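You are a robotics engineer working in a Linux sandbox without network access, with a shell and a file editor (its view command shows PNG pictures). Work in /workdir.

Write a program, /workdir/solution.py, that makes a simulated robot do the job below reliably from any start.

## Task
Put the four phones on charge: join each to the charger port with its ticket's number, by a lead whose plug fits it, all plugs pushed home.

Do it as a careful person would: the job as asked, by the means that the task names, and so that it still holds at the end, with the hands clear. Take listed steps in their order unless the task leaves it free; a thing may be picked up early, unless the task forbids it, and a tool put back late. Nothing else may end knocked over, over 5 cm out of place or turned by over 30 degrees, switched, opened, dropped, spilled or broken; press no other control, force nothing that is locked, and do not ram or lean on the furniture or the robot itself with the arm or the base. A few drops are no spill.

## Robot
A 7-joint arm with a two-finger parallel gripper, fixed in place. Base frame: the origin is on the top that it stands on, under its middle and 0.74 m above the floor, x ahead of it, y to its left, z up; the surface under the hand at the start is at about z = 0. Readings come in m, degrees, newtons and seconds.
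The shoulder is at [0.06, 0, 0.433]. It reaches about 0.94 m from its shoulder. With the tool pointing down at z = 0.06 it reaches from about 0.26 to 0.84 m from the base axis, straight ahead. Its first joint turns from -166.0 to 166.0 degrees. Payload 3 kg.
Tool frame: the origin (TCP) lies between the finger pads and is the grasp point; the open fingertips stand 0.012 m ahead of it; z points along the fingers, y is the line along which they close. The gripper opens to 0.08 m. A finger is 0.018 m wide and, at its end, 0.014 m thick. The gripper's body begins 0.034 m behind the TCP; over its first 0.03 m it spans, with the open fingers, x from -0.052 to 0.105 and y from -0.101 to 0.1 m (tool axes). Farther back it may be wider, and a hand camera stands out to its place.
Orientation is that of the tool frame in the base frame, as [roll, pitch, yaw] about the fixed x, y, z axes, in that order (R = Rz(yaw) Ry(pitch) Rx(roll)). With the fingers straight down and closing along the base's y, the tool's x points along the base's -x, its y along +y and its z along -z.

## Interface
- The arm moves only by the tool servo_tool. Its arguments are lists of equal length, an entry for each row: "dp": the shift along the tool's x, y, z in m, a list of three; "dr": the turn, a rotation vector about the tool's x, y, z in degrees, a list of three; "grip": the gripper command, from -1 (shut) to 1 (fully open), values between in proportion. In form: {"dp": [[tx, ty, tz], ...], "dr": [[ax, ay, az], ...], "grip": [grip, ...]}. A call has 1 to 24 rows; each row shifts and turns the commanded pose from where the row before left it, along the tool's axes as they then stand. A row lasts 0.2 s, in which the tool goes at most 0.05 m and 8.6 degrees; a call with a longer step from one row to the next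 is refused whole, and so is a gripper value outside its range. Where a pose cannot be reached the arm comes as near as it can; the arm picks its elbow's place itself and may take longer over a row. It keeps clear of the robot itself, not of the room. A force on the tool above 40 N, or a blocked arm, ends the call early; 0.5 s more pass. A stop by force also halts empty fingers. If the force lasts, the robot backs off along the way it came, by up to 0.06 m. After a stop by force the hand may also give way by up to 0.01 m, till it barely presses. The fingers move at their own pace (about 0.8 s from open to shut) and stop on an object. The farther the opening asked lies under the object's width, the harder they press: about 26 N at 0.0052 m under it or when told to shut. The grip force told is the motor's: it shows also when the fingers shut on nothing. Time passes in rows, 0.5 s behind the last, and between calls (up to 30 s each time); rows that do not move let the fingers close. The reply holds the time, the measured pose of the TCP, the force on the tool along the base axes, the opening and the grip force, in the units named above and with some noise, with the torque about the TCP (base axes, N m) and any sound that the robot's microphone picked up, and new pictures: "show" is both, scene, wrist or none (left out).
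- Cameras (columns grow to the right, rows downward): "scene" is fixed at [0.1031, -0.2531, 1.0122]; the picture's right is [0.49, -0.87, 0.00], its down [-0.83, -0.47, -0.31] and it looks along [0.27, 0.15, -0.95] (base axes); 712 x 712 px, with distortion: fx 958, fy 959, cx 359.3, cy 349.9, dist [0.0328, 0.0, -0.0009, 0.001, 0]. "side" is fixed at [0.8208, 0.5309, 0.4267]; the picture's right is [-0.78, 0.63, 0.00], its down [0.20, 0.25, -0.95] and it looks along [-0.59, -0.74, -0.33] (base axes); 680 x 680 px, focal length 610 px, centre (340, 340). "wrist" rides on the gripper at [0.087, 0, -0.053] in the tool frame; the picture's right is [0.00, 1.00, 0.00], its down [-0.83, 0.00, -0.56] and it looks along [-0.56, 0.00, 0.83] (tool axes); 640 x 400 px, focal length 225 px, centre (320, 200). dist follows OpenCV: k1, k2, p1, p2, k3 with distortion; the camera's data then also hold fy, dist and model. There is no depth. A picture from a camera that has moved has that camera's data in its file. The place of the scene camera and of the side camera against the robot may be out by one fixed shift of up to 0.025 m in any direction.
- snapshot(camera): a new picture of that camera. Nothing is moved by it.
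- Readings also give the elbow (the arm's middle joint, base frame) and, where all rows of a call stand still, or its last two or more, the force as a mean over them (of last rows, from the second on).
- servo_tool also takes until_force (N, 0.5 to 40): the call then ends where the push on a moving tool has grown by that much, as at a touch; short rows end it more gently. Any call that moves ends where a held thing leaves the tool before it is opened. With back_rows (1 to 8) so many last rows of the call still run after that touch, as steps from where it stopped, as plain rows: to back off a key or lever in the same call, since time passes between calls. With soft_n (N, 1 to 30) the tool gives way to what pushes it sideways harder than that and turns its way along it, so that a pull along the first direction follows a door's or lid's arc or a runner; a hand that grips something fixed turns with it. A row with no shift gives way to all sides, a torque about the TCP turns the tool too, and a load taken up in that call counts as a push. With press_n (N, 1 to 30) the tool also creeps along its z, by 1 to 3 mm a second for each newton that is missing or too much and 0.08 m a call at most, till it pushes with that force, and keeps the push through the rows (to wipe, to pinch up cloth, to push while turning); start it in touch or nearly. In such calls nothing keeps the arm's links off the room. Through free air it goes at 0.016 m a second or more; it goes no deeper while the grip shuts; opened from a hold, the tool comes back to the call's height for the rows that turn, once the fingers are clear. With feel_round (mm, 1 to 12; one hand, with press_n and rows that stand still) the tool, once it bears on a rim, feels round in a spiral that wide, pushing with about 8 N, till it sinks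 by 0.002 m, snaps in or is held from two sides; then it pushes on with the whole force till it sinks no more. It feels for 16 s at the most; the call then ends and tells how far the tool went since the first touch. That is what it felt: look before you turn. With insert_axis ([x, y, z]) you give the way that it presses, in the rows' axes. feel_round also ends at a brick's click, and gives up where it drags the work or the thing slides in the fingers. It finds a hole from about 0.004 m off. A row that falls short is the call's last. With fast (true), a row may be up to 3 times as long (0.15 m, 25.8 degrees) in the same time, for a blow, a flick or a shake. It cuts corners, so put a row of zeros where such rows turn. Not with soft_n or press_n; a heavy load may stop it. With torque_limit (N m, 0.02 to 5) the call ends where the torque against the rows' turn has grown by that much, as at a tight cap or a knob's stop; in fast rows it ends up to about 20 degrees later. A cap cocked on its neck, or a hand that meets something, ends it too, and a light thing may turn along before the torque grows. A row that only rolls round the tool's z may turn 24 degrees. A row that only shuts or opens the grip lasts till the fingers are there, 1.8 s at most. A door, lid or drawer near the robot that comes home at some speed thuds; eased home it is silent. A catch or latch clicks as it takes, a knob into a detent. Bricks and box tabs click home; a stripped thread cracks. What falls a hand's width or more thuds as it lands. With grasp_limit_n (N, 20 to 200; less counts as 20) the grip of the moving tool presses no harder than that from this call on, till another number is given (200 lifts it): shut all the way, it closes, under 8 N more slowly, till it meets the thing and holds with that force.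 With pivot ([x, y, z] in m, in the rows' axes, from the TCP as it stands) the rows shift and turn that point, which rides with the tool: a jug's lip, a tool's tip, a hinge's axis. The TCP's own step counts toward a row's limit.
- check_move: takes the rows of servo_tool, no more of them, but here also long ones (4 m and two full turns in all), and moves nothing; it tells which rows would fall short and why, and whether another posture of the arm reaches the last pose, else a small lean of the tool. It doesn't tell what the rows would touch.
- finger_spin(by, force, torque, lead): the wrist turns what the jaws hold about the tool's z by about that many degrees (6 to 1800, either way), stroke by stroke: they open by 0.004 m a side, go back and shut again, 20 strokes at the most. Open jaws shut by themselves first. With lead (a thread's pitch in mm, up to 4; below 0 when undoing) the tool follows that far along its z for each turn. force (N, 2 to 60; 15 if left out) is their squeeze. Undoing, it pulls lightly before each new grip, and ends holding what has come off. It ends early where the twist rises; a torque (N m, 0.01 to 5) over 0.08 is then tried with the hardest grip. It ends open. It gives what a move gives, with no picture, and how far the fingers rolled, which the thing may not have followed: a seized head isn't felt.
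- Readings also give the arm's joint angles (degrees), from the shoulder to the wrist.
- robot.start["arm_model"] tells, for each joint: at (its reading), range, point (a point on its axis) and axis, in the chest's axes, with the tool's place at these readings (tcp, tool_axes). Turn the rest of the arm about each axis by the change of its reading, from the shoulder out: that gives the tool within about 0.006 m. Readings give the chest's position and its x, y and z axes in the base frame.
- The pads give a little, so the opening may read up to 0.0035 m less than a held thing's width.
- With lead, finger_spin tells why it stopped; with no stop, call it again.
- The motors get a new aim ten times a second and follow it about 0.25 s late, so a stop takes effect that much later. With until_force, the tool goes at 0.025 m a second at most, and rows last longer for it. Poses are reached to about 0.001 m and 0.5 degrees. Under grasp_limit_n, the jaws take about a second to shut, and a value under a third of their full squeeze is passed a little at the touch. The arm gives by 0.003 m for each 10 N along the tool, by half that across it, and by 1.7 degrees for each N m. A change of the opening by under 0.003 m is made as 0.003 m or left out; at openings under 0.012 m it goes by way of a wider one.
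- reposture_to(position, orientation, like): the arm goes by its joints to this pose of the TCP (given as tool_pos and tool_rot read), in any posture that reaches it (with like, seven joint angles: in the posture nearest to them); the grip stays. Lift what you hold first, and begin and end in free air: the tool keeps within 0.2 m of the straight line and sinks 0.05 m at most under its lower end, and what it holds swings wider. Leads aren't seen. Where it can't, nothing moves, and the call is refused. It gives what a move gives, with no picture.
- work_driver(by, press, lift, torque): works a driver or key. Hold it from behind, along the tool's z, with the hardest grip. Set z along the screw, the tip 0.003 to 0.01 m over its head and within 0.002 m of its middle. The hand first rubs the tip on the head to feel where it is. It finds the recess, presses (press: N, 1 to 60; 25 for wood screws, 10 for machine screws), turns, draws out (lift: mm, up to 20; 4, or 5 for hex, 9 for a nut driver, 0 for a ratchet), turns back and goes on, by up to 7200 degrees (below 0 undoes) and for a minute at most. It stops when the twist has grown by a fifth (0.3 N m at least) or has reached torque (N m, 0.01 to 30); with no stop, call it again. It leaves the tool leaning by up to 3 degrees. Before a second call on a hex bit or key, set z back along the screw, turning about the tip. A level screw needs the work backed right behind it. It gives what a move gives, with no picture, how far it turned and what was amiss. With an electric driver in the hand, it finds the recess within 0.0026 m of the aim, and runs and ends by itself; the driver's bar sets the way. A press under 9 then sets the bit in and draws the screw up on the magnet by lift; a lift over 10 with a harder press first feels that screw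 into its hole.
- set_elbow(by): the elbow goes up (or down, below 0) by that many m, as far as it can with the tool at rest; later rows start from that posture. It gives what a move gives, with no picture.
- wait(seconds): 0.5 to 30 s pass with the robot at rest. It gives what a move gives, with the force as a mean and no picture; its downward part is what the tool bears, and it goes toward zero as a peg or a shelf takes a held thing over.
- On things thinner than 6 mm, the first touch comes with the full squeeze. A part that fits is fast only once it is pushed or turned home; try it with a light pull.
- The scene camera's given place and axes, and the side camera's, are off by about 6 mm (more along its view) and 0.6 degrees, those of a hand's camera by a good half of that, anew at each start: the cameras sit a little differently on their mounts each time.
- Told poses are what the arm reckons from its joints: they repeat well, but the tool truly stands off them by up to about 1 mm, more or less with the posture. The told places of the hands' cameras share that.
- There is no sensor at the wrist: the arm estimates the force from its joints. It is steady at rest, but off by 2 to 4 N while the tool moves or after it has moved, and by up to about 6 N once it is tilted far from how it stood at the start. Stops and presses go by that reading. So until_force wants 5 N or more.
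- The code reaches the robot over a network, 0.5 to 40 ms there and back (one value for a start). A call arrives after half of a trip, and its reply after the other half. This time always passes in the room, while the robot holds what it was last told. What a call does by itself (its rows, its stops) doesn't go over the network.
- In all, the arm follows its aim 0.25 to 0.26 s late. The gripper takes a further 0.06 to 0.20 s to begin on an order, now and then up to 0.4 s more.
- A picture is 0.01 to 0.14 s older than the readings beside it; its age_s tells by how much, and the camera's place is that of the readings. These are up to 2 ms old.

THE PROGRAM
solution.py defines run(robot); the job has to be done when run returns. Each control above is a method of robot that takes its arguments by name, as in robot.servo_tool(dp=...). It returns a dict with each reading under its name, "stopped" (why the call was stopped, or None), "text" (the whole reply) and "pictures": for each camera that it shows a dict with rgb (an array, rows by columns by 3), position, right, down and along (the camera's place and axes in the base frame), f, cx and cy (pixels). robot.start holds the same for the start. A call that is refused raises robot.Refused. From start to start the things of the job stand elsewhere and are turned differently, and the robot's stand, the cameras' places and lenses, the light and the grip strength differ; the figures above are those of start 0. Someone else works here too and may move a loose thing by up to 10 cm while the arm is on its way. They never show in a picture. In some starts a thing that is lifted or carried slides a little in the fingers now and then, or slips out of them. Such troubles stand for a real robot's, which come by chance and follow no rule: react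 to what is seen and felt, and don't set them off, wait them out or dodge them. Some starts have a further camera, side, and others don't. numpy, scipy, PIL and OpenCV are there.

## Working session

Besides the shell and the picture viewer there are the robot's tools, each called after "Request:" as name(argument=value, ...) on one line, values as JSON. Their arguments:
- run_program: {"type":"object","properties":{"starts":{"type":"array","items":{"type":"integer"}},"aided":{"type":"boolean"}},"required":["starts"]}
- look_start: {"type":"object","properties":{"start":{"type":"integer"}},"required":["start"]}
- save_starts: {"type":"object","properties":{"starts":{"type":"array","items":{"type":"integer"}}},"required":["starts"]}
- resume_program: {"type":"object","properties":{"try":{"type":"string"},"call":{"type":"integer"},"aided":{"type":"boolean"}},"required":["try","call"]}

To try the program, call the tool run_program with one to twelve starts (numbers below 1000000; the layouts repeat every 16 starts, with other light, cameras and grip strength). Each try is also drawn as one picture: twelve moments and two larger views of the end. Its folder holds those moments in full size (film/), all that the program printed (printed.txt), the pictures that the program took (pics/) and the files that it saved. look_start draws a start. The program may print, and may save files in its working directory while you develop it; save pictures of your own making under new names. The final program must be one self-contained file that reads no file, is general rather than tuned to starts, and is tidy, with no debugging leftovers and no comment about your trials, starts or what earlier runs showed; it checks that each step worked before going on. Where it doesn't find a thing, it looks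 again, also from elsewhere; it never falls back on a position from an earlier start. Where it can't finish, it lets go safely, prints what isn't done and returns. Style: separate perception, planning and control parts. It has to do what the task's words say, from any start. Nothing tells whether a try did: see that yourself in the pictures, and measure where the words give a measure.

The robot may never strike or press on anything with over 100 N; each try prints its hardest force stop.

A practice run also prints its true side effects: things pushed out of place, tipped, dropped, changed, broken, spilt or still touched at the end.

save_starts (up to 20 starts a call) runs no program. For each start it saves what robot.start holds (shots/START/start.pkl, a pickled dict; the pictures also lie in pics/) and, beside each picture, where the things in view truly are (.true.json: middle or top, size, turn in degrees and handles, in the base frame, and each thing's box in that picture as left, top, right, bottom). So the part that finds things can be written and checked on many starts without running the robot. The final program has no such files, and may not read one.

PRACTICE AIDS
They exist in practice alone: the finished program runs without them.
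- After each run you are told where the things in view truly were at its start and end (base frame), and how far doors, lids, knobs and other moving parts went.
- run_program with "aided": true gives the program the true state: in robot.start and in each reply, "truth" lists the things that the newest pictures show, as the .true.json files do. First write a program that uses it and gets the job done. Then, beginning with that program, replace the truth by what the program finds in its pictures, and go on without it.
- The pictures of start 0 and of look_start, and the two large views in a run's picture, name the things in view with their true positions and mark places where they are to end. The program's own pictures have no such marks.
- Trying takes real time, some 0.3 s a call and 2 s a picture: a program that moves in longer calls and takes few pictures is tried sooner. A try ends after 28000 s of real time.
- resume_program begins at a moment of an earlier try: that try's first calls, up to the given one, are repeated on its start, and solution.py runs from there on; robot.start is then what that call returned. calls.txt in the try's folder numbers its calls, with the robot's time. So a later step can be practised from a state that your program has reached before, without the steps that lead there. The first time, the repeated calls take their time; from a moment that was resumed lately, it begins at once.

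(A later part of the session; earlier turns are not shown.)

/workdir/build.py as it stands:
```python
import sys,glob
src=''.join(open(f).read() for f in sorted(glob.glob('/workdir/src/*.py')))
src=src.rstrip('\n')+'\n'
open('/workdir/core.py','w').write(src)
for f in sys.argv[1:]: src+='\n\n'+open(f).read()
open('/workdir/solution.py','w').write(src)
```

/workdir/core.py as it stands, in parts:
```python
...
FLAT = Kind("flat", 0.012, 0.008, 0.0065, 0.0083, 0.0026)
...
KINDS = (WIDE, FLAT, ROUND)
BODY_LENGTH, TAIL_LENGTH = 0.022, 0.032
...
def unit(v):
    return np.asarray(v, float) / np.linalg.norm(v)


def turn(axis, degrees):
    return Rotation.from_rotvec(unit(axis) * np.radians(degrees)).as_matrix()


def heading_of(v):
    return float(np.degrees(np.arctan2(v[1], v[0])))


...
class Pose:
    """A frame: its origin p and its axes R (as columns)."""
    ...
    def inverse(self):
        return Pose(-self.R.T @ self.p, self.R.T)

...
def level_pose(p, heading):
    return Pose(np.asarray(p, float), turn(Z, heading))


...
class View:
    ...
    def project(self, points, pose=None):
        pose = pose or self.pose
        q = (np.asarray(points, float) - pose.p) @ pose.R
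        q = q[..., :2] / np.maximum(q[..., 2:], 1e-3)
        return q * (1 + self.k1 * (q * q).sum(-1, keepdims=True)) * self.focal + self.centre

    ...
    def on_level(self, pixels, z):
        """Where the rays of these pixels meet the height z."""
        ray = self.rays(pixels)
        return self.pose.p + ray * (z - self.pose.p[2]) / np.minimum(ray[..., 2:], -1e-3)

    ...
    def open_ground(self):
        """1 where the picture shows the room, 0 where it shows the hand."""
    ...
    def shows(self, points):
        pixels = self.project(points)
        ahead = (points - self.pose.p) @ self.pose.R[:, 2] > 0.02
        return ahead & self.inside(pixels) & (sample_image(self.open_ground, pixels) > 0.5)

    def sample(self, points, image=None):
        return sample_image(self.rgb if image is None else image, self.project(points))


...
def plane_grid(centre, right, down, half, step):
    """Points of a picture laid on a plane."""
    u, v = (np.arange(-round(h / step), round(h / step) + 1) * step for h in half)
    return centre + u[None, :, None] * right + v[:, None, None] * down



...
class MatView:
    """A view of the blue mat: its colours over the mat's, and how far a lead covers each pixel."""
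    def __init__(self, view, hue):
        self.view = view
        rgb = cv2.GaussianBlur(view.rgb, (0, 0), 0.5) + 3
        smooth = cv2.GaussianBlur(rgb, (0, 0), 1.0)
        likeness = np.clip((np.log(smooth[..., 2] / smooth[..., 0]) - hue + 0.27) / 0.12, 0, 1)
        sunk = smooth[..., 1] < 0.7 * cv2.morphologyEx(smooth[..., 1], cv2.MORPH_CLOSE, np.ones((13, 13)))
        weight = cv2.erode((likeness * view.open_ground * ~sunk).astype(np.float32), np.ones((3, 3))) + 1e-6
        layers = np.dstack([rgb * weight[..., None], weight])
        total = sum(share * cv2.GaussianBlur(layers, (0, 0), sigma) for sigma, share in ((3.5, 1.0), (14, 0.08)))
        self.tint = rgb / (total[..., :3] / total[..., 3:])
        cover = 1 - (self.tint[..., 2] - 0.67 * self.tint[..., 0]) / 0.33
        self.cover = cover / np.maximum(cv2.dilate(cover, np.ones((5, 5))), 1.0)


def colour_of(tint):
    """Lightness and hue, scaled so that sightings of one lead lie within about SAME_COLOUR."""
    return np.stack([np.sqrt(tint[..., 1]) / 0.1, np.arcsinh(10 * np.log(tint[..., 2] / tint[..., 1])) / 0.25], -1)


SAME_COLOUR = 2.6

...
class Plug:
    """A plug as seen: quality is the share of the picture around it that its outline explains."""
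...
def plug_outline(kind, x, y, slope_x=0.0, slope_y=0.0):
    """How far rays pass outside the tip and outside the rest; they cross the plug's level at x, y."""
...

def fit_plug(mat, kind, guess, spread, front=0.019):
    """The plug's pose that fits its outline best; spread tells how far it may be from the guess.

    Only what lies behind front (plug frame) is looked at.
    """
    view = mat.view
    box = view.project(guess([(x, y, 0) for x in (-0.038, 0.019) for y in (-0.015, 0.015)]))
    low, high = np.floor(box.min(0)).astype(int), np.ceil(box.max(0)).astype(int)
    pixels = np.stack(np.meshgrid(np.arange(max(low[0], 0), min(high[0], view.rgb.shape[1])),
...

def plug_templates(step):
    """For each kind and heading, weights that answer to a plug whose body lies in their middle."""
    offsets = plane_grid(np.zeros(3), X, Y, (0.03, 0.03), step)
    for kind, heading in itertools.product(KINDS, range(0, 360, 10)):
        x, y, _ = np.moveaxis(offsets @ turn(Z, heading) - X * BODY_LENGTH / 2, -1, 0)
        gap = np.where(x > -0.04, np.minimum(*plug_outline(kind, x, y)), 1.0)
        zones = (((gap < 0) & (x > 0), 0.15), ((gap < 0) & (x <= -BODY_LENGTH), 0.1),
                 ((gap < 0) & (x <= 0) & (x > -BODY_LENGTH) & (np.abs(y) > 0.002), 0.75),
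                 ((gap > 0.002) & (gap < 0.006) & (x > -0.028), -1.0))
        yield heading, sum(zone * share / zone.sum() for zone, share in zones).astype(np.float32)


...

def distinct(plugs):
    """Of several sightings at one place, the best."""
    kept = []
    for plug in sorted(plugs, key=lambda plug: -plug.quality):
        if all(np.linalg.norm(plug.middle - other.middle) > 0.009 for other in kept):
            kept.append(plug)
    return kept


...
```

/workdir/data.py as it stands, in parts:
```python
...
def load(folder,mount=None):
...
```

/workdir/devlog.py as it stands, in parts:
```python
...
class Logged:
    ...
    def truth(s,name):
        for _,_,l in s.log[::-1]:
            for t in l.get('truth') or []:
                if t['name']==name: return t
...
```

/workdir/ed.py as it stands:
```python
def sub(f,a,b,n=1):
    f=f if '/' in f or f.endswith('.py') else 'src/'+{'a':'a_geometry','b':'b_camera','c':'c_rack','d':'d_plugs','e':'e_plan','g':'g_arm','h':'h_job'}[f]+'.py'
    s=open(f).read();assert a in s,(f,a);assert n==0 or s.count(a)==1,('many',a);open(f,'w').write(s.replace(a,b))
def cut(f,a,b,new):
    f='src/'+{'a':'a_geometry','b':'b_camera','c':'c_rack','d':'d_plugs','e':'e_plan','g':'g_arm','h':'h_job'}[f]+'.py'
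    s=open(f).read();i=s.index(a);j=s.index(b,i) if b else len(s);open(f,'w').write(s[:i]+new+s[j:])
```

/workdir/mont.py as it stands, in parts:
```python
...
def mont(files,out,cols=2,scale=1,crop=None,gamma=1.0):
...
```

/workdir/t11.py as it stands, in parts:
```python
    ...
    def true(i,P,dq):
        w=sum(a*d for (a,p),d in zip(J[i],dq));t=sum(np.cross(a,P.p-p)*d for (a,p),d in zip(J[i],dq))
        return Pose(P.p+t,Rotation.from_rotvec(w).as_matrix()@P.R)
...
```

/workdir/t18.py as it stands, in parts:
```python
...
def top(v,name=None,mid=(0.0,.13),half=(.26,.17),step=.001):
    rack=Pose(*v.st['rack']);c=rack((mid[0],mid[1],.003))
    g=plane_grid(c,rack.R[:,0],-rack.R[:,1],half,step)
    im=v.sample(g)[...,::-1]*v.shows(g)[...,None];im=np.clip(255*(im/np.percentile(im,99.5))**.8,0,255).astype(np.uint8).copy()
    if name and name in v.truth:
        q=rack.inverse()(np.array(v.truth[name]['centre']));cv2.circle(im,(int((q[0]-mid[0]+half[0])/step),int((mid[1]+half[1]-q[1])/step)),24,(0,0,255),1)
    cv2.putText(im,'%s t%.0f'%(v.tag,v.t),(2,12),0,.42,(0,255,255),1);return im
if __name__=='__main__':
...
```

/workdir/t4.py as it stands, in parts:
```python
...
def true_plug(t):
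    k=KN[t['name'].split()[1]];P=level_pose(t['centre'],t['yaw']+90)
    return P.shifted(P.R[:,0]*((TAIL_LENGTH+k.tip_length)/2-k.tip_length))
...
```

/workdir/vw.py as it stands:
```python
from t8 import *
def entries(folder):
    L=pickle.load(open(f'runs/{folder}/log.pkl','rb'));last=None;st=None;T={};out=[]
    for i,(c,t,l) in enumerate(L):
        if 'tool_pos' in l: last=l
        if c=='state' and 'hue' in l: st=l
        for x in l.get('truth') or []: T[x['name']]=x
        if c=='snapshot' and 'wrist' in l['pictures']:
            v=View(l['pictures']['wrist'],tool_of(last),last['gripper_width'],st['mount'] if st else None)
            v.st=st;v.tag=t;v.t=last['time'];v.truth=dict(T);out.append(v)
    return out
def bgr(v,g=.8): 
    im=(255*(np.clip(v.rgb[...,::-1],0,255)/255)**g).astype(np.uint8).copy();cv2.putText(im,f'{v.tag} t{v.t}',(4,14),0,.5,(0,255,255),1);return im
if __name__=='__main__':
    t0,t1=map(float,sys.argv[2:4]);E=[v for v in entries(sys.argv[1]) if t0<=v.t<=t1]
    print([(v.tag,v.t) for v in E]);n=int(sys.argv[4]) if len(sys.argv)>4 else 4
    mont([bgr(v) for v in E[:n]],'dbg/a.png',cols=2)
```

View /workdir/dbg/a.png

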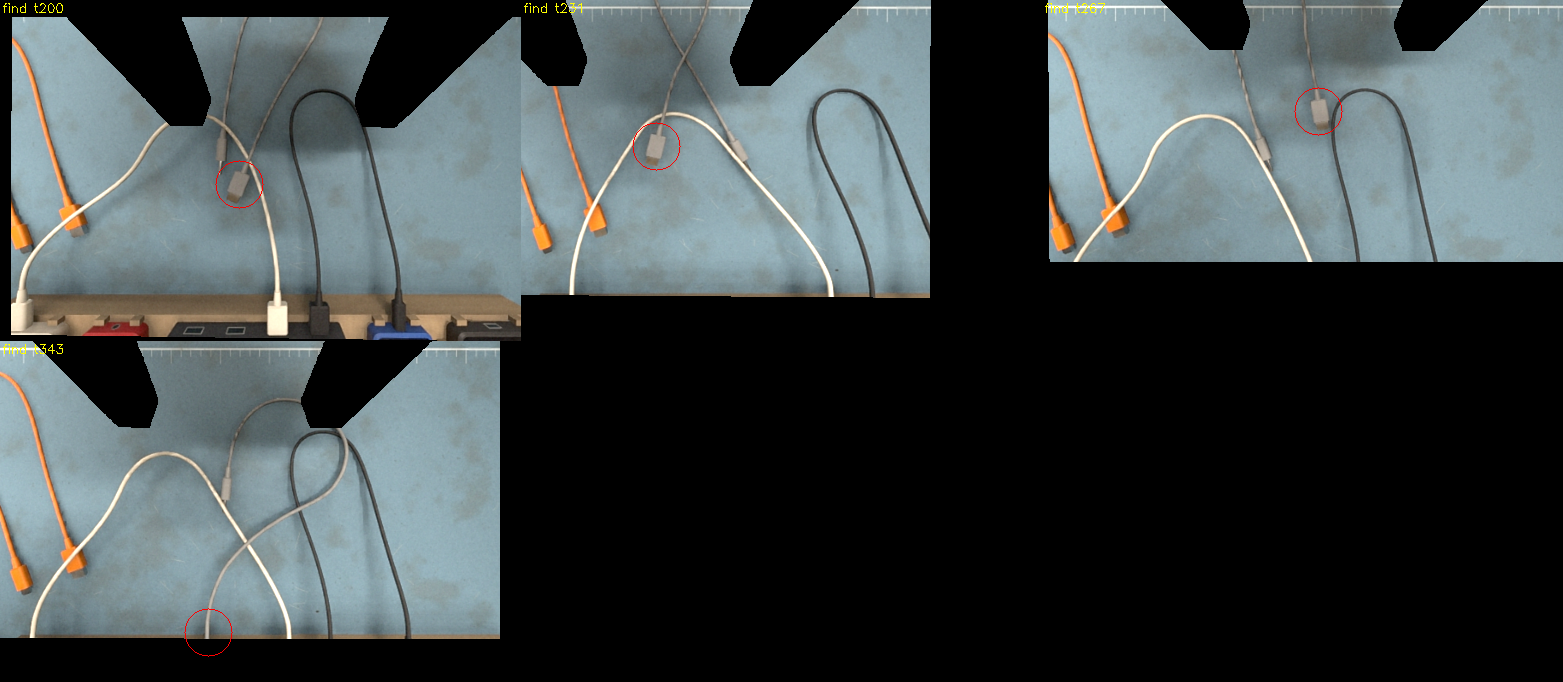

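```bash
cd /workdir && cp -r src src_v10 && python3 - <<'EOF'
from ed import *
cut('d','def colour_of','SAME_COLOUR = 2.6','''    def unlike(self, own, colours):
        """1 where a lead is seen whose colour is another of the colours than own, and right beside it."""
        nearest = np.linalg.norm(colour_of(self.tint)[..., None, :] - colours, axis=-1).argmin(-1)
        core = (self.cover > 0.6) & np.any(np.asarray(colours)[nearest] != own, -1)
        core = cv2.morphologyEx(core.astype(np.float32), cv2.MORPH_OPEN, np.ones((2, 2)))
        return cv2.dilate(core, cv2.getStructuringElement(cv2.MORPH_ELLIPSE, (5, 5)))


def colour_of(tint):
    """Lightness and hue, scaled so that sightings of one lead lie within about SAME_COLOUR."""
    return np.stack([np.sqrt(tint[..., 1]) / 0.1, np.arcsinh(10 * np.log(tint[..., 2] / tint[..., 1])) / 0.25], -1)


''')
sub('d','''cv2.dilate(cover, np.ones((5, 5))), 1.0)


    def unlike''','''cv2.dilate(cover, np.ones((5, 5))), 1.0)

    def unlike''')
cut('d','def fit_plug','def plug_templates','''def fit_plug(mat, foreign, kind, guess):
    """The lying plug near the guess whose outline fits best; foreign marks what may lie around it."""
    view = mat.view
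    box = view.project(guess([(x, y, 0) for x in (-0.042, 0.022) for y in (-0.015, 0.015)]))
    low, high = np.floor(box.min(0)).astype(int), np.ceil(box.max(0)).astype(int)
    pixels = np.stack(np.meshgrid(np.arange(max(low[0], 0), min(high[0], view.rgb.shape[1])),
                                  np.arange(max(low[1], 0), min(high[1], view.rgb.shape[0]))), -1).reshape(-1, 2)
    pixel_size = np.linalg.norm(guess.p - view.pose.p) / view.focal[0]

    def crossing(pose):
        ray, eye = rays @ pose.R, pose.inverse()(view.pose.p)
        slope = ray[:, :2] / np.minimum(ray[:, 2:], -0.2)
        return (*(eye[:2] - slope * eye[2]).T, *slope.T)

    def moved(values):
        return guess * level_pose([0.004 * values[3], 0.004 * values[4], 0.0], 12 * values[5])

    def error(model):
        return np.where(model < cover, heed, 1.0) * (model - cover)

    def misfit(values, blur):
        tip, rest = (expit(-1.7 * d / blur) for d in plug_outline(kind, *crossing(moved(values))))
        ground, tip_cover, rest_cover = values[:3] + (0.0, 0.9, 0.85)
        model = ground + (rest_cover - ground) * rest + (tip_cover - ground) * np.maximum(tip - rest, 0)
        return np.concatenate([error(model) / 0.2, values * (10, 10, 10, 3, 3, 3)])

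    rays = view.rays(pixels)
    x, y = crossing(guess)[:2]
    keep = (x > -0.042) & (x < 0.022) & (np.abs(y) < 0.015) & (view.open_ground[pixels[:, 1], pixels[:, 0]] > 0)
    if keep.sum() * pixel_size ** 2 < 0.0008:
        return Plug(kind, guess)
    (columns, rows), rays = pixels[keep].T, rays[keep]
    cover, heed = mat.cover[rows, columns], 1 - 0.85 * foreign[rows, columns]
    values = np.zeros(6)
    for blur in (max(0.0015, pixel_size), pixel_size):
        result = least_squares(misfit, values, loss="soft_l1", args=(blur,), max_nfev=12, ftol=1e-3)
        values = result.x
    pose = moved(values)
    left, whole = (np.sum(np.minimum(e ** 2, 1.0)) for e in (result.fun[:len(cover)] * 0.2, error(values[0])))
    top = pose(plane_grid(np.array([-0.011, 0.0, 0.003]), X, Y, (0.009, 0.001), 0.001))
    colour = colour_of(np.median(view.sample(top, mat.tint).reshape(-1, 3), 0))
    return Plug(kind, pose, colour, 1 - left / whole)


''')
cut('d','def plug_templates','def distinct','''def plug_templates(kinds, step):
    """For each kind and heading, weights that answer to a plug whose body lies in their middle."""
    offsets = plane_grid(np.zeros(3), X, Y, (0.03, 0.03), step)
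    for kind, heading in itertools.product(kinds, range(0, 360, 10)):
        x, y, _ = np.moveaxis(offsets @ turn(Z, heading) - X * BODY_LENGTH / 2, -1, 0)
        gap = np.where(x > -0.04, np.minimum(*plug_outline(kind, x, y)), 1.0)
        zones = (((gap < 0) & (x > 0), 0.15), ((gap < 0) & (x <= -BODY_LENGTH), 0.1),
                 ((gap < 0) & (x <= 0) & (x > -BODY_LENGTH) & (np.abs(y) > 0.002), 0.75),
                 ((gap > 0.002) & (gap < 0.006) & (x > -0.028), -1.0))
        yield heading, sum(zone * share / zone.sum() for zone, share in zones).astype(np.float32)


def is_whole(mat, plug):
    """Whether all of the plug is in sight and its body is as broad as it should be."""
    corners = plug.pose([(x, y, 0) for x in (-TAIL_LENGTH, plug.kind.tip_length) for y in (-0.004, 0.004)])
    along = np.linspace(-0.019, -0.003, 5)
    flanks = plug.pose([[(x, side * (plug.kind.width / 2 - 0.0014), 0) for x in along] for side in (-1, 0, 1)])
    filled = mat.view.sample(flanks, mat.cover)
    plug.dbg = (filled.mean(1).min(), filled.mean(0).min())
    return mat.view.shows(corners).all() and filled.mean(1).min() > 0.3 and filled.mean(0).min() > 0.3


def find_plugs(mat, rack, foreign):
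    """The loose plugs on the mat under the camera, but for those that are marked as foreign."""
    x, y, height = rack.inverse()(mat.view.pose.p)
    grid = plane_grid(np.array([x, y, 0.004]), X, Y, (0.95 * height, 0.7 * height), 0.001)
    seen = mat.view.shows(rack(grid))
    cover = mat.view.sample(rack(grid), np.clip(mat.cover, 0, 1) * (1 - 0.65 * foreign))
    cover = np.where(seen, cover, 0.3).astype(np.float32)
    best, headings = np.zeros_like(cover), np.zeros_like(cover)
    for heading, template in plug_templates(KINDS, 0.001):
        score = cv2.filter2D(cover, -1, template) * seen
        headings[score > best] = heading
        best = np.maximum(best, score)
    plugs = []
    for row, column in np.argwhere((best > 0.36) & (best == ndimage.maximum_filter(best, 15))):
        middle = rack * level_pose(grid[row, column], headings[row, column])
        for kinds, flips, least in (((FLAT,), (0,), 0.3), (KINDS, (0, 180), 0.55), (KINDS, (0,), 0.6)):
            guesses = [middle * level_pose(np.zeros(3), flip) * level_pose(X * BODY_LENGTH / 2, 0) for flip in flips]
            plug = max((fit_plug(mat, foreign, kind, guess) for kind in kinds for guess in guesses),
                       key=lambda fit: fit.quality)
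            middle = Pose(plug.middle, plug.pose.R)
            if plug.quality < least:
                break
        else:
            if is_whole(mat, plug):
                plug.score = best[row, column]
                plugs.append(plug)
    return distinct(plugs)


''')
EOF
python3 build.py && cat > t19.py <<'EOF'
from vw import *
import time,re,pickle,os
from multiprocessing import Pool
def lead_colours(folder):
    for l in open(f'runs/{folder}/log.txt'):
        if l.startswith('<< find_leads'): C=np.array([[int(a),int(b)] for a,b in re.findall(r'\[(-?\d+), (-?\d+)\]',l)],float)
    o=np.argmin(C[:,1]);r=[i for i in np.argsort(C[:,0]) if i!=o]
    return dict(orange=C[o],black=C[r[0]],grey=C[r[1]],white=C[r[2]])
def one(a):
    folder,v=a;C=lead_colours(folder);rack=Pose(*v.st['rack']);m=MatView(v,v.st['hue']);u=rack.inverse()(v.pose.p);out=[]
    for col,c in C.items():
        t0=time.time();ps=find_plugs(m,rack,m.unlike(c,list(C.values())));dt=time.time()-t0
        ps=[p for p in ps if min(C,key=lambda k:np.linalg.norm(C[k]-p.colour))==col and rack.inverse()(p.middle)[1]>.03]
        T={n:t for n,t in v.truth.items() if 'plug' in n and n.startswith(col)};got=set()
        for p in ps:
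            n,t=min(T.items(),key=lambda e:np.linalg.norm(np.array(e[1]['centre'])-p.middle));e=true_plug(t).inverse()*p.pose
            ok=np.linalg.norm(np.array(t['centre'])-p.middle)<.012
            if t['centre'][2]>.02 and np.linalg.norm(v.on_level(v.project(np.array(t['centre'])),.004)-p.middle)<.02: continue
            res='FALSE' if not ok else 'FLIP' if abs(heading_of(e.R[:,0]))>30 else 'KIND' if p.kind.name not in n else 'ok';got.add(n if ok else '')
            out.append((folder,v.t,col,n,res,p.kind.name,p.quality,p.score,*p.dbg,np.linalg.norm(p.colour-c),e.p[0]*1000,e.p[1]*1000,heading_of(e.R[:,0]),dt,round(1000*np.diff(t['foot_top_z'])[0])))
        for n,t in T.items():
            tp=true_plug(t);cc=rack.inverse()(tp.p)
            if n not in got and t['centre'][2]<.02 and v.shows(tp(np.array([[.018,0,0],[-.036,0,0],[-.01,.012,0],[-.01,-.012,0]]))).all() and (np.abs(cc[:2]-u[:2])<np.array((.8,.55))*u[2]).all(): out.append((folder,v.t,col,n,'MISS'))
    return out
if __name__=='__main__':
    J=[]
    for f in sys.argv[2:]:
        E=[v for v in entries(f) if v.tag in('find',) and v.st];near=[v for v in E if v.pose.p[2]<.22];far=[v for v in E if v.pose.p[2]>=.22]
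        J+=[(f,v) for v in near+far[::8]]
    J=J[::int(sys.argv[1])];print(len(J))
    R=sum(Pool(2).map(one,J),[]);pickle.dump(R,open('dbg/t19.pkl','wb'))
    ok=np.array([r[6:] for r in R if r[4]=='ok']);print(len(ok),'q score flank slice dcol ex ey eh dt h');print(np.percentile(ok,[0,2,10,50,90,98,100],axis=0))
    for r in R:
        if r[4]!='ok': print(r[0][-2:],'%.0f'%r[1],r[3],*r[4:6],np.array(r[6:11]),r[15:] )
EOF
time python3 t19.py 1 010_start16 010_start19 010_start20 008_start20 2>&1 | tail -70
```

```text
Still running in the background as job /tmp/bash_jobs.1000/f634f6d008fb (pid 3640).
```

```bash
cat /tmp/bash_jobs.1000/f634f6d008fb/stdout /tmp/bash_jobs.1000/f634f6d008fb/stderr | cut -c1-150
```

```text
159
multiprocessing.pool.RemoteTraceback: 
"""
Traceback (most recent call last):
  File "/workdir/t19.py", line 10, in one
    folder,v=a;C=lead_colours(folder);rack=Pose(*v.st['rack']);m=MatView(v,v.st['hue']);u=rack.inverse()(v.pose.p);out=[]
                 ~~~~~~~~~~~~^^^^^^^^
  File "/workdir/t19.py", line 7, in lead_colours
    o=np.argmin(C[:,1]);r=[i for i in np.argsort(C[:,0]) if i!=o]
                ~^^^^^
IndexError: too many indices for array: array is 1-dimensional, but 2 were indexed
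"""

The above exception was the direct cause of the following exception:

Traceback (most recent call last):
  File "/workdir/t19.py", line 31, in <module>
    R=sum(Pool(2).map(one,J),[]);pickle.dump(R,open('dbg/t19.pkl','wb'))
          ~~~~~~~~~~~^^^^^^^
IndexError: too many indices for array: array is 1-dimensional, but 2 were indexed

real	19m21.125s
user	37m14.589s
sys	0m7.196s
```

```bash
cd /workdir && export OMP_NUM_THREADS=1 OPENBLAS_NUM_THREADS=1 && python3 - <<'EOF'
from ed import *
sub('d','for x in (-0.042, 0.022) for y','for x in (-0.046, 0.03) for y')
sub('d','(x > -0.042) & (x < 0.022) & (np.abs(y) < 0.015)','(x > -0.046) & (x < 0.03) & (np.abs(y) < 0.014)')
sub('d','< 0.0008:','< 0.001:')
sub('d','''    def error(model):
        return np.where(model < cover, heed, 1.0) * (model - cover)
''','''    def error(model, rest=0.0):
        gap = model - cover
        return np.where(gap < 0, 1 - 0.85 * strange, 1.0) * gap + 0.3 * strange * rest
''')
sub('d','[error(model) / 0.2,','[error(model, rest) / 0.2,')
sub('d','cover, heed = mat.cover[rows, columns], 1 - 0.85 * foreign[rows, columns]','cover, strange = mat.cover[rows, columns], foreign[rows, columns]')
EOF
python3 build.py; time timeout 560 python3 t19.py 2 010_start16 010_start19 010_start20 2>&1 | tail -60 | cut -c1-140
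```

```text
19 675 grey round plug FLIP round [0.83 0.65 0.72 0.75 0.22] (11,)
19 711 grey wide plug FLIP wide [0.95 0.57 0.49 0.58 0.3 ] (8,)
19 711 grey round plug MISS [] ()
19 711 white wide plug FLIP flat [0.91 0.61 0.88 0.9  0.06] (15,)
19 758 grey wide plug FLIP wide [0.95 0.51 0.44 0.54 0.3 ] (8,)
19 758 grey round plug KIND flat [0.63 0.46 0.72 0.69 0.68] (11,)
19 758 white wide plug FLIP flat [0.91 0.6  0.89 0.9  0.17] (15,)
19 859 grey wide plug FLIP wide [0.94 0.56 0.53 0.58 0.31] (8,)
19 859 grey round plug MISS [] ()
19 859 white wide plug FLIP flat [0.92 0.6  0.88 0.91 0.14] (15,)
19 902 orange wide plug FALSE round [0.74 0.37 0.31 0.39 3.28] (9,)
19 902 grey wide plug FLIP wide [0.93 0.5  0.58 0.57 0.15] (8,)
19 902 grey round plug FLIP round [0.83 0.62 0.71 0.73 0.34] (11,)
19 902 white wide plug FLIP wide [0.94 0.69 0.88 0.88 0.21] (15,)
19 976 grey wide plug FLIP wide [0.95 0.56 0.51 0.5  0.41] (8,)
19 976 grey round plug FALSE round [0.69 0.36 0.51 0.46 2.74] (11,)
19 976 grey round plug MISS [] ()
19 976 white wide plug FLIP flat [0.91 0.6  0.88 0.9  0.17] (15,)
19 1034 grey wide plug FLIP wide [0.94 0.57 0.5  0.52 0.37] (8,)
19 1034 grey round plug MISS [] ()
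19 1034 white wide plug FLIP flat [0.91 0.59 0.86 0.89 0.13] (15,)
19 1124 grey wide plug FLIP wide [0.94 0.55 0.5  0.54 0.4 ] (8,)
19 1124 grey round plug MISS [] ()
19 1124 white wide plug FLIP flat [0.92 0.62 0.88 0.9  0.11] (15,)
19 1175 grey wide plug FLIP wide [0.94 0.55 0.49 0.57 0.26] (8,)
19 1175 grey round plug MISS [] ()
19 1175 white wide plug FLIP flat [0.9  0.6  0.87 0.91 0.18] (15,)
19 1240 grey round plug FLIP round [0.83 0.56 0.66 0.62 0.79] (11,)
19 1240 white wide plug FLIP round [0.91 0.55 0.81 0.77 0.41] (24,)
19 1408 grey round plug MISS [] ()
19 1557 grey round plug MISS [] ()
19 1557 white wide plug FALSE round [0.69 0.42 0.33 0.55 1.12] (24,)
19 1662 orange wide plug FALSE wide [0.66 0.48 0.94 0.92 2.93] (8,)
19 1902 grey round plug FLIP flat [0.71 0.41 0.54 0.63 0.3 ] (15,)
19 1944 orange wide plug FALSE round [0.67 0.47 0.34 0.53 2.26] (8,)
19 1944 grey round plug FLIP round [0.65 0.4  0.53 0.54 1.36] (13,)
19 2106 orange flat plug FALSE round [0.65 0.57 0.44 0.53 1.15] (8,)
19 2106 black wide plug FALSE round [0.71 0.44 0.31 0.5  1.77] (8,)
19 2106 black wide plug FALSE round [0.6  0.39 0.39 0.58 1.24] (8,)
19 137 grey wide plug KIND flat [0.87 0.52 0.73 0.72 0.27] (8,)
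19 137 white wide plug KIND flat [0.88 0.58 0.65 0.72 0.46] (16,)
19 340 black wide plug MISS [] ()
19 340 white wide plug FLIP round [0.77 0.41 0.81 0.77 0.25] (16,)
19 596 white wide plug FLIP flat [0.92 0.57 0.72 0.72 0.63] (16,)
19 596 white flat plug FALSE round [0.78 0.49 0.32 0.6  0.54] (9,)
19 596 white wide plug FALSE round [0.73 0.44 0.38 0.57 1.02] (16,)
19 849 grey wide plug FLIP wide [0.83 0.44 0.65 0.7  0.2 ] (8,)
19 849 white wide plug FLIP wide [0.9  0.61 0.71 0.62 0.32] (15,)
19 1068 grey wide plug FLIP wide [0.93 0.61 0.68 0.69 0.06] (8,)
19 1068 grey round plug FLIP round [0.82 0.57 0.68 0.71 0.36] (11,)
19 1068 white wide plug FLIP wide [0.93 0.61 0.83 0.86 0.16] (15,)
19 1068 white flat plug FALSE round [0.69 0.4  0.31 0.55 1.48] (8,)
19 1335 white wide plug FALSE round [0.72 0.4  0.36 0.57 1.07] (34,)
19 1335 white wide plug FALSE round [0.66 0.42 0.42 0.59 1.48] (34,)
19 1335 white wide plug MISS [] ()
19 1522 black wide plug MISS [] ()
20 34 grey wide plug KIND flat [0.87 0.53 0.81 0.8  0.25] (8,)
20 137 white wide plug FALSE round [0.75 0.4  0.35 0.54 0.51] (9,)
20 137 white wide plug FALSE round [0.71 0.41 0.36 0.54 1.32] (9,)
20 272 white wide plug FALSE round [0.66 0.41 0.31 0.53 1.76] (9,)
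real	3m38.233s
user	6m57.733s
sys	0m1.182s
```

```bash
cd /workdir && export OMP_NUM_THREADS=1 OPENBLAS_NUM_THREADS=1 && cat > t21.py <<'EOF'
from t19 import *
import pickle
R=pickle.load(open('dbg/t19.pkl','rb'))
ok=np.array([r[6:] for r in R if r[4]=='ok']);print(len(ok),'q score flank slice dcol ex ey eh dt h');print(np.percentile(ok,[0,2,10,50,90,98,100],axis=0))
F=np.array([r[6:11] for r in R if r[4]=='FALSE']);print(len(F));print(np.percentile(F,[0,10,50,90,100],axis=0))
E={f:entries(f) for f in {r[0] for r in R}};ims=[];seen=[]
for r in R:
    if r[4]=='ok' or (r[4]=='FALSE' and (r[6]<.72 and r[8]<.42)): continue
    v=[v for v in E[r[0]] if v.t==r[1] and v.tag=='find'][0];t=v.truth[r[3]];tp=true_plug(t)
    P=tp if r[4]=='MISS' else tp*level_pose([r[11]/1000,r[12]/1000,0],r[13]);P.p[2]=.004
    key=(r[0],r[3],r[4],r[5] if len(r)>5 else '',tuple(np.round(P.p[:2]/.012)))
    if key in seen: continue
    seen.append(key)
    g=plane_grid(P(-X*.011),-P.R[:,1],-P.R[:,0],(.025,.045),.0004)
    im=v.sample(g)[...,::-1];im=np.clip(255*(im/np.percentile(im,99))**.8,0,255).astype(np.uint8).copy()
    cv2.putText(im,'%s %s'%(r[3][:-5],r[4][:4]),(1,10),0,.36,(0,255,255),1);cv2.putText(im,'%s t%.0f'%(r[0][-2:],r[1])+(' %s %.2f'%(r[5][0],r[6]) if len(r)>5 else ''),(1,222),0,.36,(0,255,255),1);ims.append(im)
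print(len(ims));mont(ims[:48],'dbg/a.png',cols=12)
EOF
python3 t21.py
```

```text
108 q score flank slice dcol ex ey eh dt h
[[ 0.72  0.37  0.45  0.49  0.02 -3.75 -2.7  -3.53  1.    8.  ]
 [ 0.77  0.37  0.55  0.62  0.11 -3.42 -2.13 -2.94  1.05  8.  ]
 [ 0.89  0.43  0.65  0.68  0.2  -3.18 -1.1  -1.12  1.12  8.  ]
 [ 0.94  0.69  0.83  0.88  0.6  -2.27 -0.1  -0.22  2.29  8.  ]
 [ 0.97  0.77  0.91  0.92  1.27 -1.2   1.78  1.02  3.68  9.  ]
 [ 0.98  0.82  0.93  0.93  1.7  -0.05  2.36  2.41  4.8  17.3 ]
 [ 0.99  0.86  0.94  0.93  3.31  2.05  3.21  6.5   5.17 20.  ]]
34
[[0.6  0.36 0.3  0.38 0.51]
 [0.63 0.38 0.31 0.48 0.8 ]
 [0.69 0.42 0.37 0.55 1.48]
 [0.74 0.51 0.95 0.93 3.11]
 [0.8  0.6  0.97 0.95 3.52]]
41
```

View /workdir/dbg/a.png

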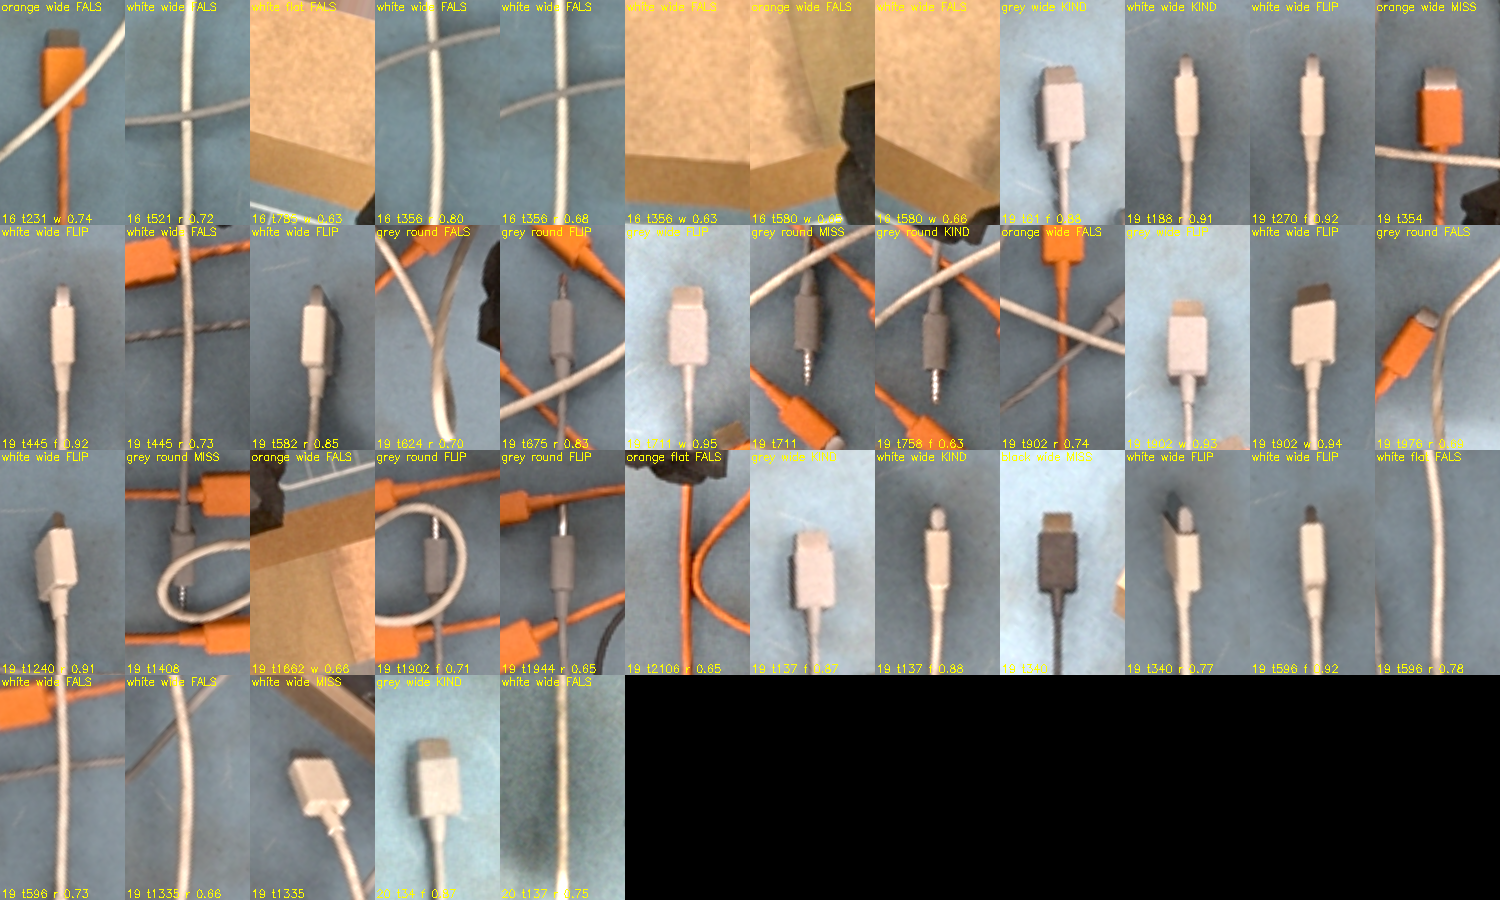

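```bash
cd /workdir && cat > t22.py <<'EOF'
import json,glob,numpy as np
from core import *
for s in range(16):
    T={}
    for f in glob.glob(f'shots/{s}/pics/*.true.json'):
        j=json.load(open(f));j=j if isinstance(j,list) else j.get('things') or list(j.values())[0]
        for t in j: T[t['name']]=t
    b,r=np.array(T['blue customer phone']['centre']),np.array(T['red customer phone']['centre'])
    ex=unit((b-r)*(1,1,0));ey=np.cross(Z,ex);o=(b+r)/2+ey*.056
    o_=f'{s:2d} '
    for c,k in (('orange','flat'),('white','flat'),('grey','round'),('black','round')):
        for kk in ('wide',k):
            t=T.get(f'{c} {kk} plug')
            o_+=(f'{c[0]}{kk[0].upper()}({(np.array(t["centre"])-o)@ex*1000:4.0f},{(np.array(t["centre"])-o)@ey*1000:3.0f}) ' if t else f'{c[0]}{kk[0].upper()}(   ?    ) ')
        o_+='| '
    print(o_)
EOF
python3 t22.py
```

```text
 0 oW(-186, 85) oF(-240, 67) | wW(  76,109) wF( 126,134) | gW(  21,117) gR( -37,150) | bW( 204, 76) bR( 255, 52) | 
 1 oW(-218, 48) oF(-272, 65) | wW(   4,110) wF(  48,140) | gW( -48, 51) gR(-101, 71) | bW( 133,154) bR( 189,163) | Traceback (most recent call last):
  File "/workdir/t22.py", line 8, in <module>
    b,r=np.array(T['blue customer phone']['centre']),np.array(T['red customer phone']['centre'])
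                 ~^^^^^^^^^^^^^^^^^^^^^^^
KeyError: 'blue customer phone'
```

```bash
cd /workdir && python3 - <<'EOF'
from ed import *
sub('t22.py',"""    b,r=np.array(T['blue customer phone']['centre']),np.array(T['red customer phone']['centre'])
    ex=unit((b-r)*(1,1,0));ey=np.cross(Z,ex);o=(b+r)/2+ey*.056
""","""    ex=np.array([1.,0,0]) if s not in (0,2,8,10,12,14) else unit((1,-1,0));ey=np.cross(Z,ex)
    n,x,y=next(a for a in (('red',-.118,.056),('blue',.118,.056),('black',.197,.069),('white',-.197,.069)) if a[0]+' customer phone' in T)
    o=np.array(T[n+' customer phone']['centre'])-ex*x+ey*y
""")
EOF
python3 t22.py
```

```text
 0 oW(-186, 85) oF(-240, 67) | wW(  76,109) wF( 126,134) | gW(  21,117) gR( -37,150) | bW( 204, 76) bR( 255, 52) | 
 1 oW(-218, 48) oF(-272, 65) | wW(   4,110) wF(  48,140) | gW( -48, 51) gR(-101, 71) | bW( 133,154) bR( 189,163) | Traceback (most recent call last):
  File "/workdir/t22.py", line 9, in <module>
    n,x,y=next(a for a in (('red',-.118,.056),('blue',.118,.056),('black',.197,.069),('white',-.197,.069)) if a[0]+' customer phone' in T)
          ~~~~^^^^^^^^^^^^^^^^^^^^^^^^^^^^^^^^^^^^^^^^^^^^^^^^^^^^^^^^^^^^^^^^^^^^^^^^^^^^^^^^^^^^^^^^^^^^^^^^^^^^^^^^^^^^^^^^^^^^^^^^^^^^
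StopIteration
```

```bash
cd /workdir && python3 - <<'EOF'
from ed import *
cut=lambda *a:None
s=open('t22.py').read()
i=s.index("    n,x,y=next");j=s.index("    o_=f'{s:2d} '")
s=s[:i]+"    o=np.array({1:(.44,.135,0),15:(.44,.085,0),5:(.44,-.065,0),3:(.39,.085,0),0:(.336,-.216,0),10:(.301,-.251,0)}[{4:1,7:1,13:1,9:5,6:3,11:3,8:0,12:10,2:0,14:0}.get(s,s)])\n"+s[j:]
open('t22.py','w').write(s)
EOF
python3 t22.py
```

```text
 0 oW(-186, 86) oF(-240, 67) | wW(  76,109) wF( 126,134) | gW(  21,117) gR( -37,150) | bW( 204, 76) bR( 255, 52) | 
 1 oW(-218, 48) oF(-272, 65) | wW(   4,110) wF(  48,140) | gW( -48, 51) gR(-101, 71) | bW( 133,154) bR( 189,163) | 
 2 oW(-130, 71) oF(-180, 96) | wW( 138,  1) wF( 194, -7) | gW(  40, 17) gR( -13, 38) | bW( 229, 57) bR( 276, 28) | 
 3 oW( -88,142) oF(-140,164) | wW(  16,117) wF(  72,121) | gW( -86, 78) gR(-138, 99) | bW( 271,  3) bR( 319, 32) | 
 4 oW(-184,155) oF(-238,139) | wW(  41,113) wF(  97,115) | gW( -69, 72) gR(-124, 61) | bW( 222,100) bR( 277, 94) | 
 5 oW(-140,107) oF(-195,107) | wW(  -2,133) wF(  48, 96) | gW(-127, 47) gR(-183, 43) | bW( 144, 63) bR( 195, 85) | 
 6 oW(-177,163) oF(-231,149) | wW(  12,120) wF(  58, 89) | gW( -46, 99) gR(-102, 98) | bW( 155,105) bR( 207,144) | 
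 7 oW(-166,167) oF(-221,175) | wW(   4, 98) wF(  55, 77) | gW( -47,129) gR(-103,120) | bW( 237, 61) bR( 293, 56) | 
 8 oW(-236,109) oF(-289, 91) | wW( -18,133) wF(  31,106) | gW( -70,129) gR(-123,110) | bW( 208, 74) bR( 262, 89) | 
 9 oW(-209, 42) oF(-265, 44) | wW(  21, 83) wF(  76, 92) | gW( -24, 90) gR( -75,113) | bW( 264, 25) bR( 313, 51) | 
10 oW( -93,198) oF(-149,206) | wW(  86, 99) wF( 144, 86) | gW(-112, 49) gR(-162, 74) | bW( 171,151) bR( 219,181) | 
11 oW(-136,159) oF(-192,166) | wW(  76, 75) wF( 132, 71) | gW(  14,108) gR( -40,123) | bW( 206,144) bR( 262,147) | 
12 oW(-150, 79) oF(-206, 87) | wW(  40, 72) wF(  93, 88) | gW( -38, 98) gR( -94, 94) | bW( 177, 99) bR( 224, 69) | 
13 oW(-224, 77) oF(-271, 45) | wW(  76, 58) wF( 125, 84) | gW(   2,100) gR( -54,112) | bW( 162,188) bR( 218,182) | 
14 oW( -44, 81) oF(-100, 81) | wW(  64, 70) wF( 121, 70) | gW( -78, 11) gR(-134,  9) | bW( 301, -5) bR( 346,-39) | 
15 oW(-141,159) oF(-197,152) | wW(  21,119) wF(  76,127) | gW(-120, 57) gR(-171, 81) | bW( 135,102) bR( 190,110) | 
```

```bash
cd /workdir && export OMP_NUM_THREADS=1 OPENBLAS_NUM_THREADS=1 && cat > t23.py <<'EOF'
from t19 import *
R=pickle.load(open('dbg/t19.pkl','rb'))
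E={f:entries(f) for f in {r[0] for r in R}};D={}
M={}
for r in R:
    if r[4] not in('ok','FLIP','KIND') or r[15]>11: continue
    v=[v for v in E[r[0]] if v.t==r[1] and v.tag=='find'][0];t=v.truth[r[3]];P=true_plug(t)*level_pose([r[11]/1000,r[12]/1000,0],r[13]);P.p[2]=.004
    if (r[0],r[1]) not in M: M[r[0],r[1]]=MatView(v,v.st['hue'])
    m=M[r[0],r[1]]
    top=P(plane_grid(np.array([-0.011,0,0.003]),X,Y,(0.009,0.001),0.001));c=colour_of(np.median(v.sample(top,m.tint).reshape(-1,3),0))
    tail=P(plane_grid(np.array([-0.03,0,0.001]),X,Y,(0.006,0.0005),0.0005));c2=colour_of(np.median(v.sample(tail,m.tint).reshape(-1,3),0))
    D.setdefault((r[2],r[3].split()[1],r[0][-2:]),[]).append([*c,*c2])
for k in sorted(D): a=np.array(D[k]);print(k,len(a),'body',a[:,0].min().round(1),a[:,0].max().round(1),a[:,1].min().round(1),a[:,1].max().round(1),' tail',a[:,2].min().round(1),a[:,2].max().round(1),a[:,3].min().round(1),a[:,3].max().round(1))
EOF
python3 t23.py
```

```text
('black', 'round', '16') 2 body 6.0 6.8 -5.0 -4.6  tail 7.4 7.6 -4.3 -3.8
('black', 'round', '19') 5 body 5.7 7.3 -4.8 -4.2  tail 5.7 7.5 -4.2 -2.2
('black', 'round', '20') 2 body 6.8 7.4 -5.1 -5.0  tail 6.8 7.5 -3.6 -3.5
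('black', 'wide', '16') 2 body 6.2 7.3 -5.1 -4.8  tail 7.5 7.9 -5.0 -4.5
('black', 'wide', '19') 1 body 6.5 6.5 -4.9 -4.9  tail 7.6 7.6 -3.8 -3.8
('black', 'wide', '20') 2 body 6.6 7.5 -5.0 -4.9  tail 7.1 7.7 -4.0 -3.2
('grey', 'round', '16') 9 body 10.7 11.5 -4.8 -4.2  tail 10.6 11.6 -4.6 -3.5
('grey', 'round', '19') 14 body 10.9 11.8 -4.7 -4.0  tail 10.3 14.4 -4.6 -3.5
('grey', 'round', '20') 1 body 11.2 11.2 -4.0 -4.0  tail 11.3 11.3 -3.9 -3.9
('grey', 'wide', '16') 3 body 11.1 11.4 -4.2 -4.1  tail 11.4 11.7 -4.5 -3.9
('grey', 'wide', '19') 20 body 10.8 11.3 -4.0 -3.7  tail 10.3 11.7 -4.1 -2.9
('grey', 'wide', '20') 2 body 10.8 11.0 -4.2 -4.1  tail 11.2 11.7 -4.0 -3.8
('orange', 'flat', '16') 2 body 10.2 10.3 -13.9 -13.7  tail 10.3 10.4 -12.0 -11.5
('orange', 'flat', '19') 19 body 10.0 11.0 -13.4 -8.8  tail 9.7 10.9 -12.2 -9.7
('orange', 'flat', '20') 2 body 10.2 10.6 -12.4 -12.0  tail 10.1 10.3 -11.0 -10.6
('orange', 'wide', '16') 6 body 9.9 10.9 -13.3 -11.7  tail 10.0 10.9 -11.4 -10.9
('orange', 'wide', '19') 22 body 10.3 11.2 -13.3 -11.4  tail 10.1 11.7 -12.1 -9.3
('orange', 'wide', '20') 1 body 10.3 10.3 -11.7 -11.7  tail 10.2 10.2 -10.8 -10.8
('white', 'flat', '16') 1 body 14.5 14.5 -6.0 -6.0  tail 14.3 14.3 -5.9 -5.9
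('white', 'flat', '19') 1 body 14.4 14.4 -5.9 -5.9  tail 14.8 14.8 -5.9 -5.9
('white', 'flat', '20') 1 body 14.3 14.3 -5.8 -5.8  tail 14.4 14.4 -6.1 -6.1
('white', 'wide', '16') 1 body 14.0 14.0 -6.0 -6.0  tail 14.5 14.5 -5.9 -5.9
('white', 'wide', '19') 1 body 13.8 13.8 -5.9 -5.9  tail 14.2 14.2 -5.8 -5.8
('white', 'wide', '20') 1 body 14.1 14.1 -5.9 -5.9  tail 14.5 14.5 -5.8 -5.8
```

```bash
cd /workdir && export OMP_NUM_THREADS=1 OPENBLAS_NUM_THREADS=1 && python3 - <<'EOF'
from ed import *
cut('d','    def unlike','def colour_of','''    def foreign(self, colour, colours):
        """1 on and right beside the leads that have another of the colours than this one."""
        gaps = np.linalg.norm(colour_of(self.tint)[..., None, :] - np.vstack([colour, *colours]), axis=-1)
        core = (self.cover > 0.6) & (gaps.min(-1) < gaps[..., 0] - 0.8)
        core = cv2.morphologyEx(core.astype(np.float32), cv2.MORPH_OPEN, np.ones((2, 2)))
        return cv2.dilate(core, cv2.getStructuringElement(cv2.MORPH_ELLIPSE, (5, 5)))


''')
sub('d','return np.where(gap < 0, 1 - 0.85 * strange, 1.0) * gap + 0.3 * strange * rest','return np.where(gap < 0, 1 - 0.75 * strange, 1.0) * gap + 0.18 * strange * rest')
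cut('d','def is_whole','def find_plugs','''def is_whole(mat, plug):
    """Whether all of the plug is in sight, with a body as broad as it should be and bare mat near it."""
    corners = plug.pose([(x, y, 0) for x in (-TAIL_LENGTH, plug.kind.tip_length) for y in (-0.004, 0.004)])
    half, along = plug.kind.width / 2, np.linspace(-0.019, -0.003, 5)
    body, beside = (mat.view.sample(plug.pose([[(x, y, 0) for x in along] for y in asides]), mat.cover)
                    for asides in ((0.0014 - half, 0.0, half - 0.0014), np.outer((-1, 1), (0.012, 0.017, 0.022)).flat))
    plug.dbg = (body.mean(1).min(), body.mean(0).min())
    return (mat.view.shows(corners).all() and min(body.mean(1).min(), body.mean(0).min()) > 0.42
            and np.mean(beside < 0.4) > 0.3)


''')
sub('t19.py','m.unlike(','m.foreign(')
sub('t19.py',"'FLIP' if abs(heading_of(e.R[:,0]))>30 else","'FLIP' if 30<abs(heading_of(e.R[:,0]))<150 else")
sub('t19.py',"""    for r in R:
        if r[4]!='ok': print""","""    for r in R:
        if 0: print""")
sub('t19.py',"J=J[::int(sys.argv[1])]","J=J[1::int(sys.argv[1])]")
EOF
python3 build.py; timeout 560 python3 t19.py 2 010_start16 010_start19 010_start20 >/dev/null; python3 t21.py
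```

```text
126 q score flank slice dcol ex ey eh dt h
[[   0.61    0.36    0.45    0.48    0.06  -27.56   -3.04 -179.98    1.12    8.  ]
 [   0.81    0.37    0.5     0.51    0.08  -23.31   -1.9  -179.96    1.13    8.  ]
 [   0.88    0.43    0.58    0.64    0.17  -21.13   -1.17 -179.11    1.61    8.  ]
 [   0.94    0.64    0.82    0.86    0.47   -2.5    -0.14   -0.28    3.16    8.  ]
 [   0.97    0.76    0.9     0.92    1.17   -1.24    1.31    1.05    5.87   11.  ]
 [   0.98    0.79    0.94    0.94    1.64    0.02    2.26  178.43    6.5    19.  ]
 [   0.99    0.83    0.94    0.94    2.97    1.63    3.07  179.7     7.29   20.  ]]
24
[[0.62 0.36 0.42 0.43 0.41]
 [0.65 0.37 0.43 0.47 0.74]
 [0.7  0.4  0.48 0.52 1.64]
 [0.77 0.45 0.52 0.62 2.97]
 [0.78 0.48 0.91 0.85 3.62]]
34
```

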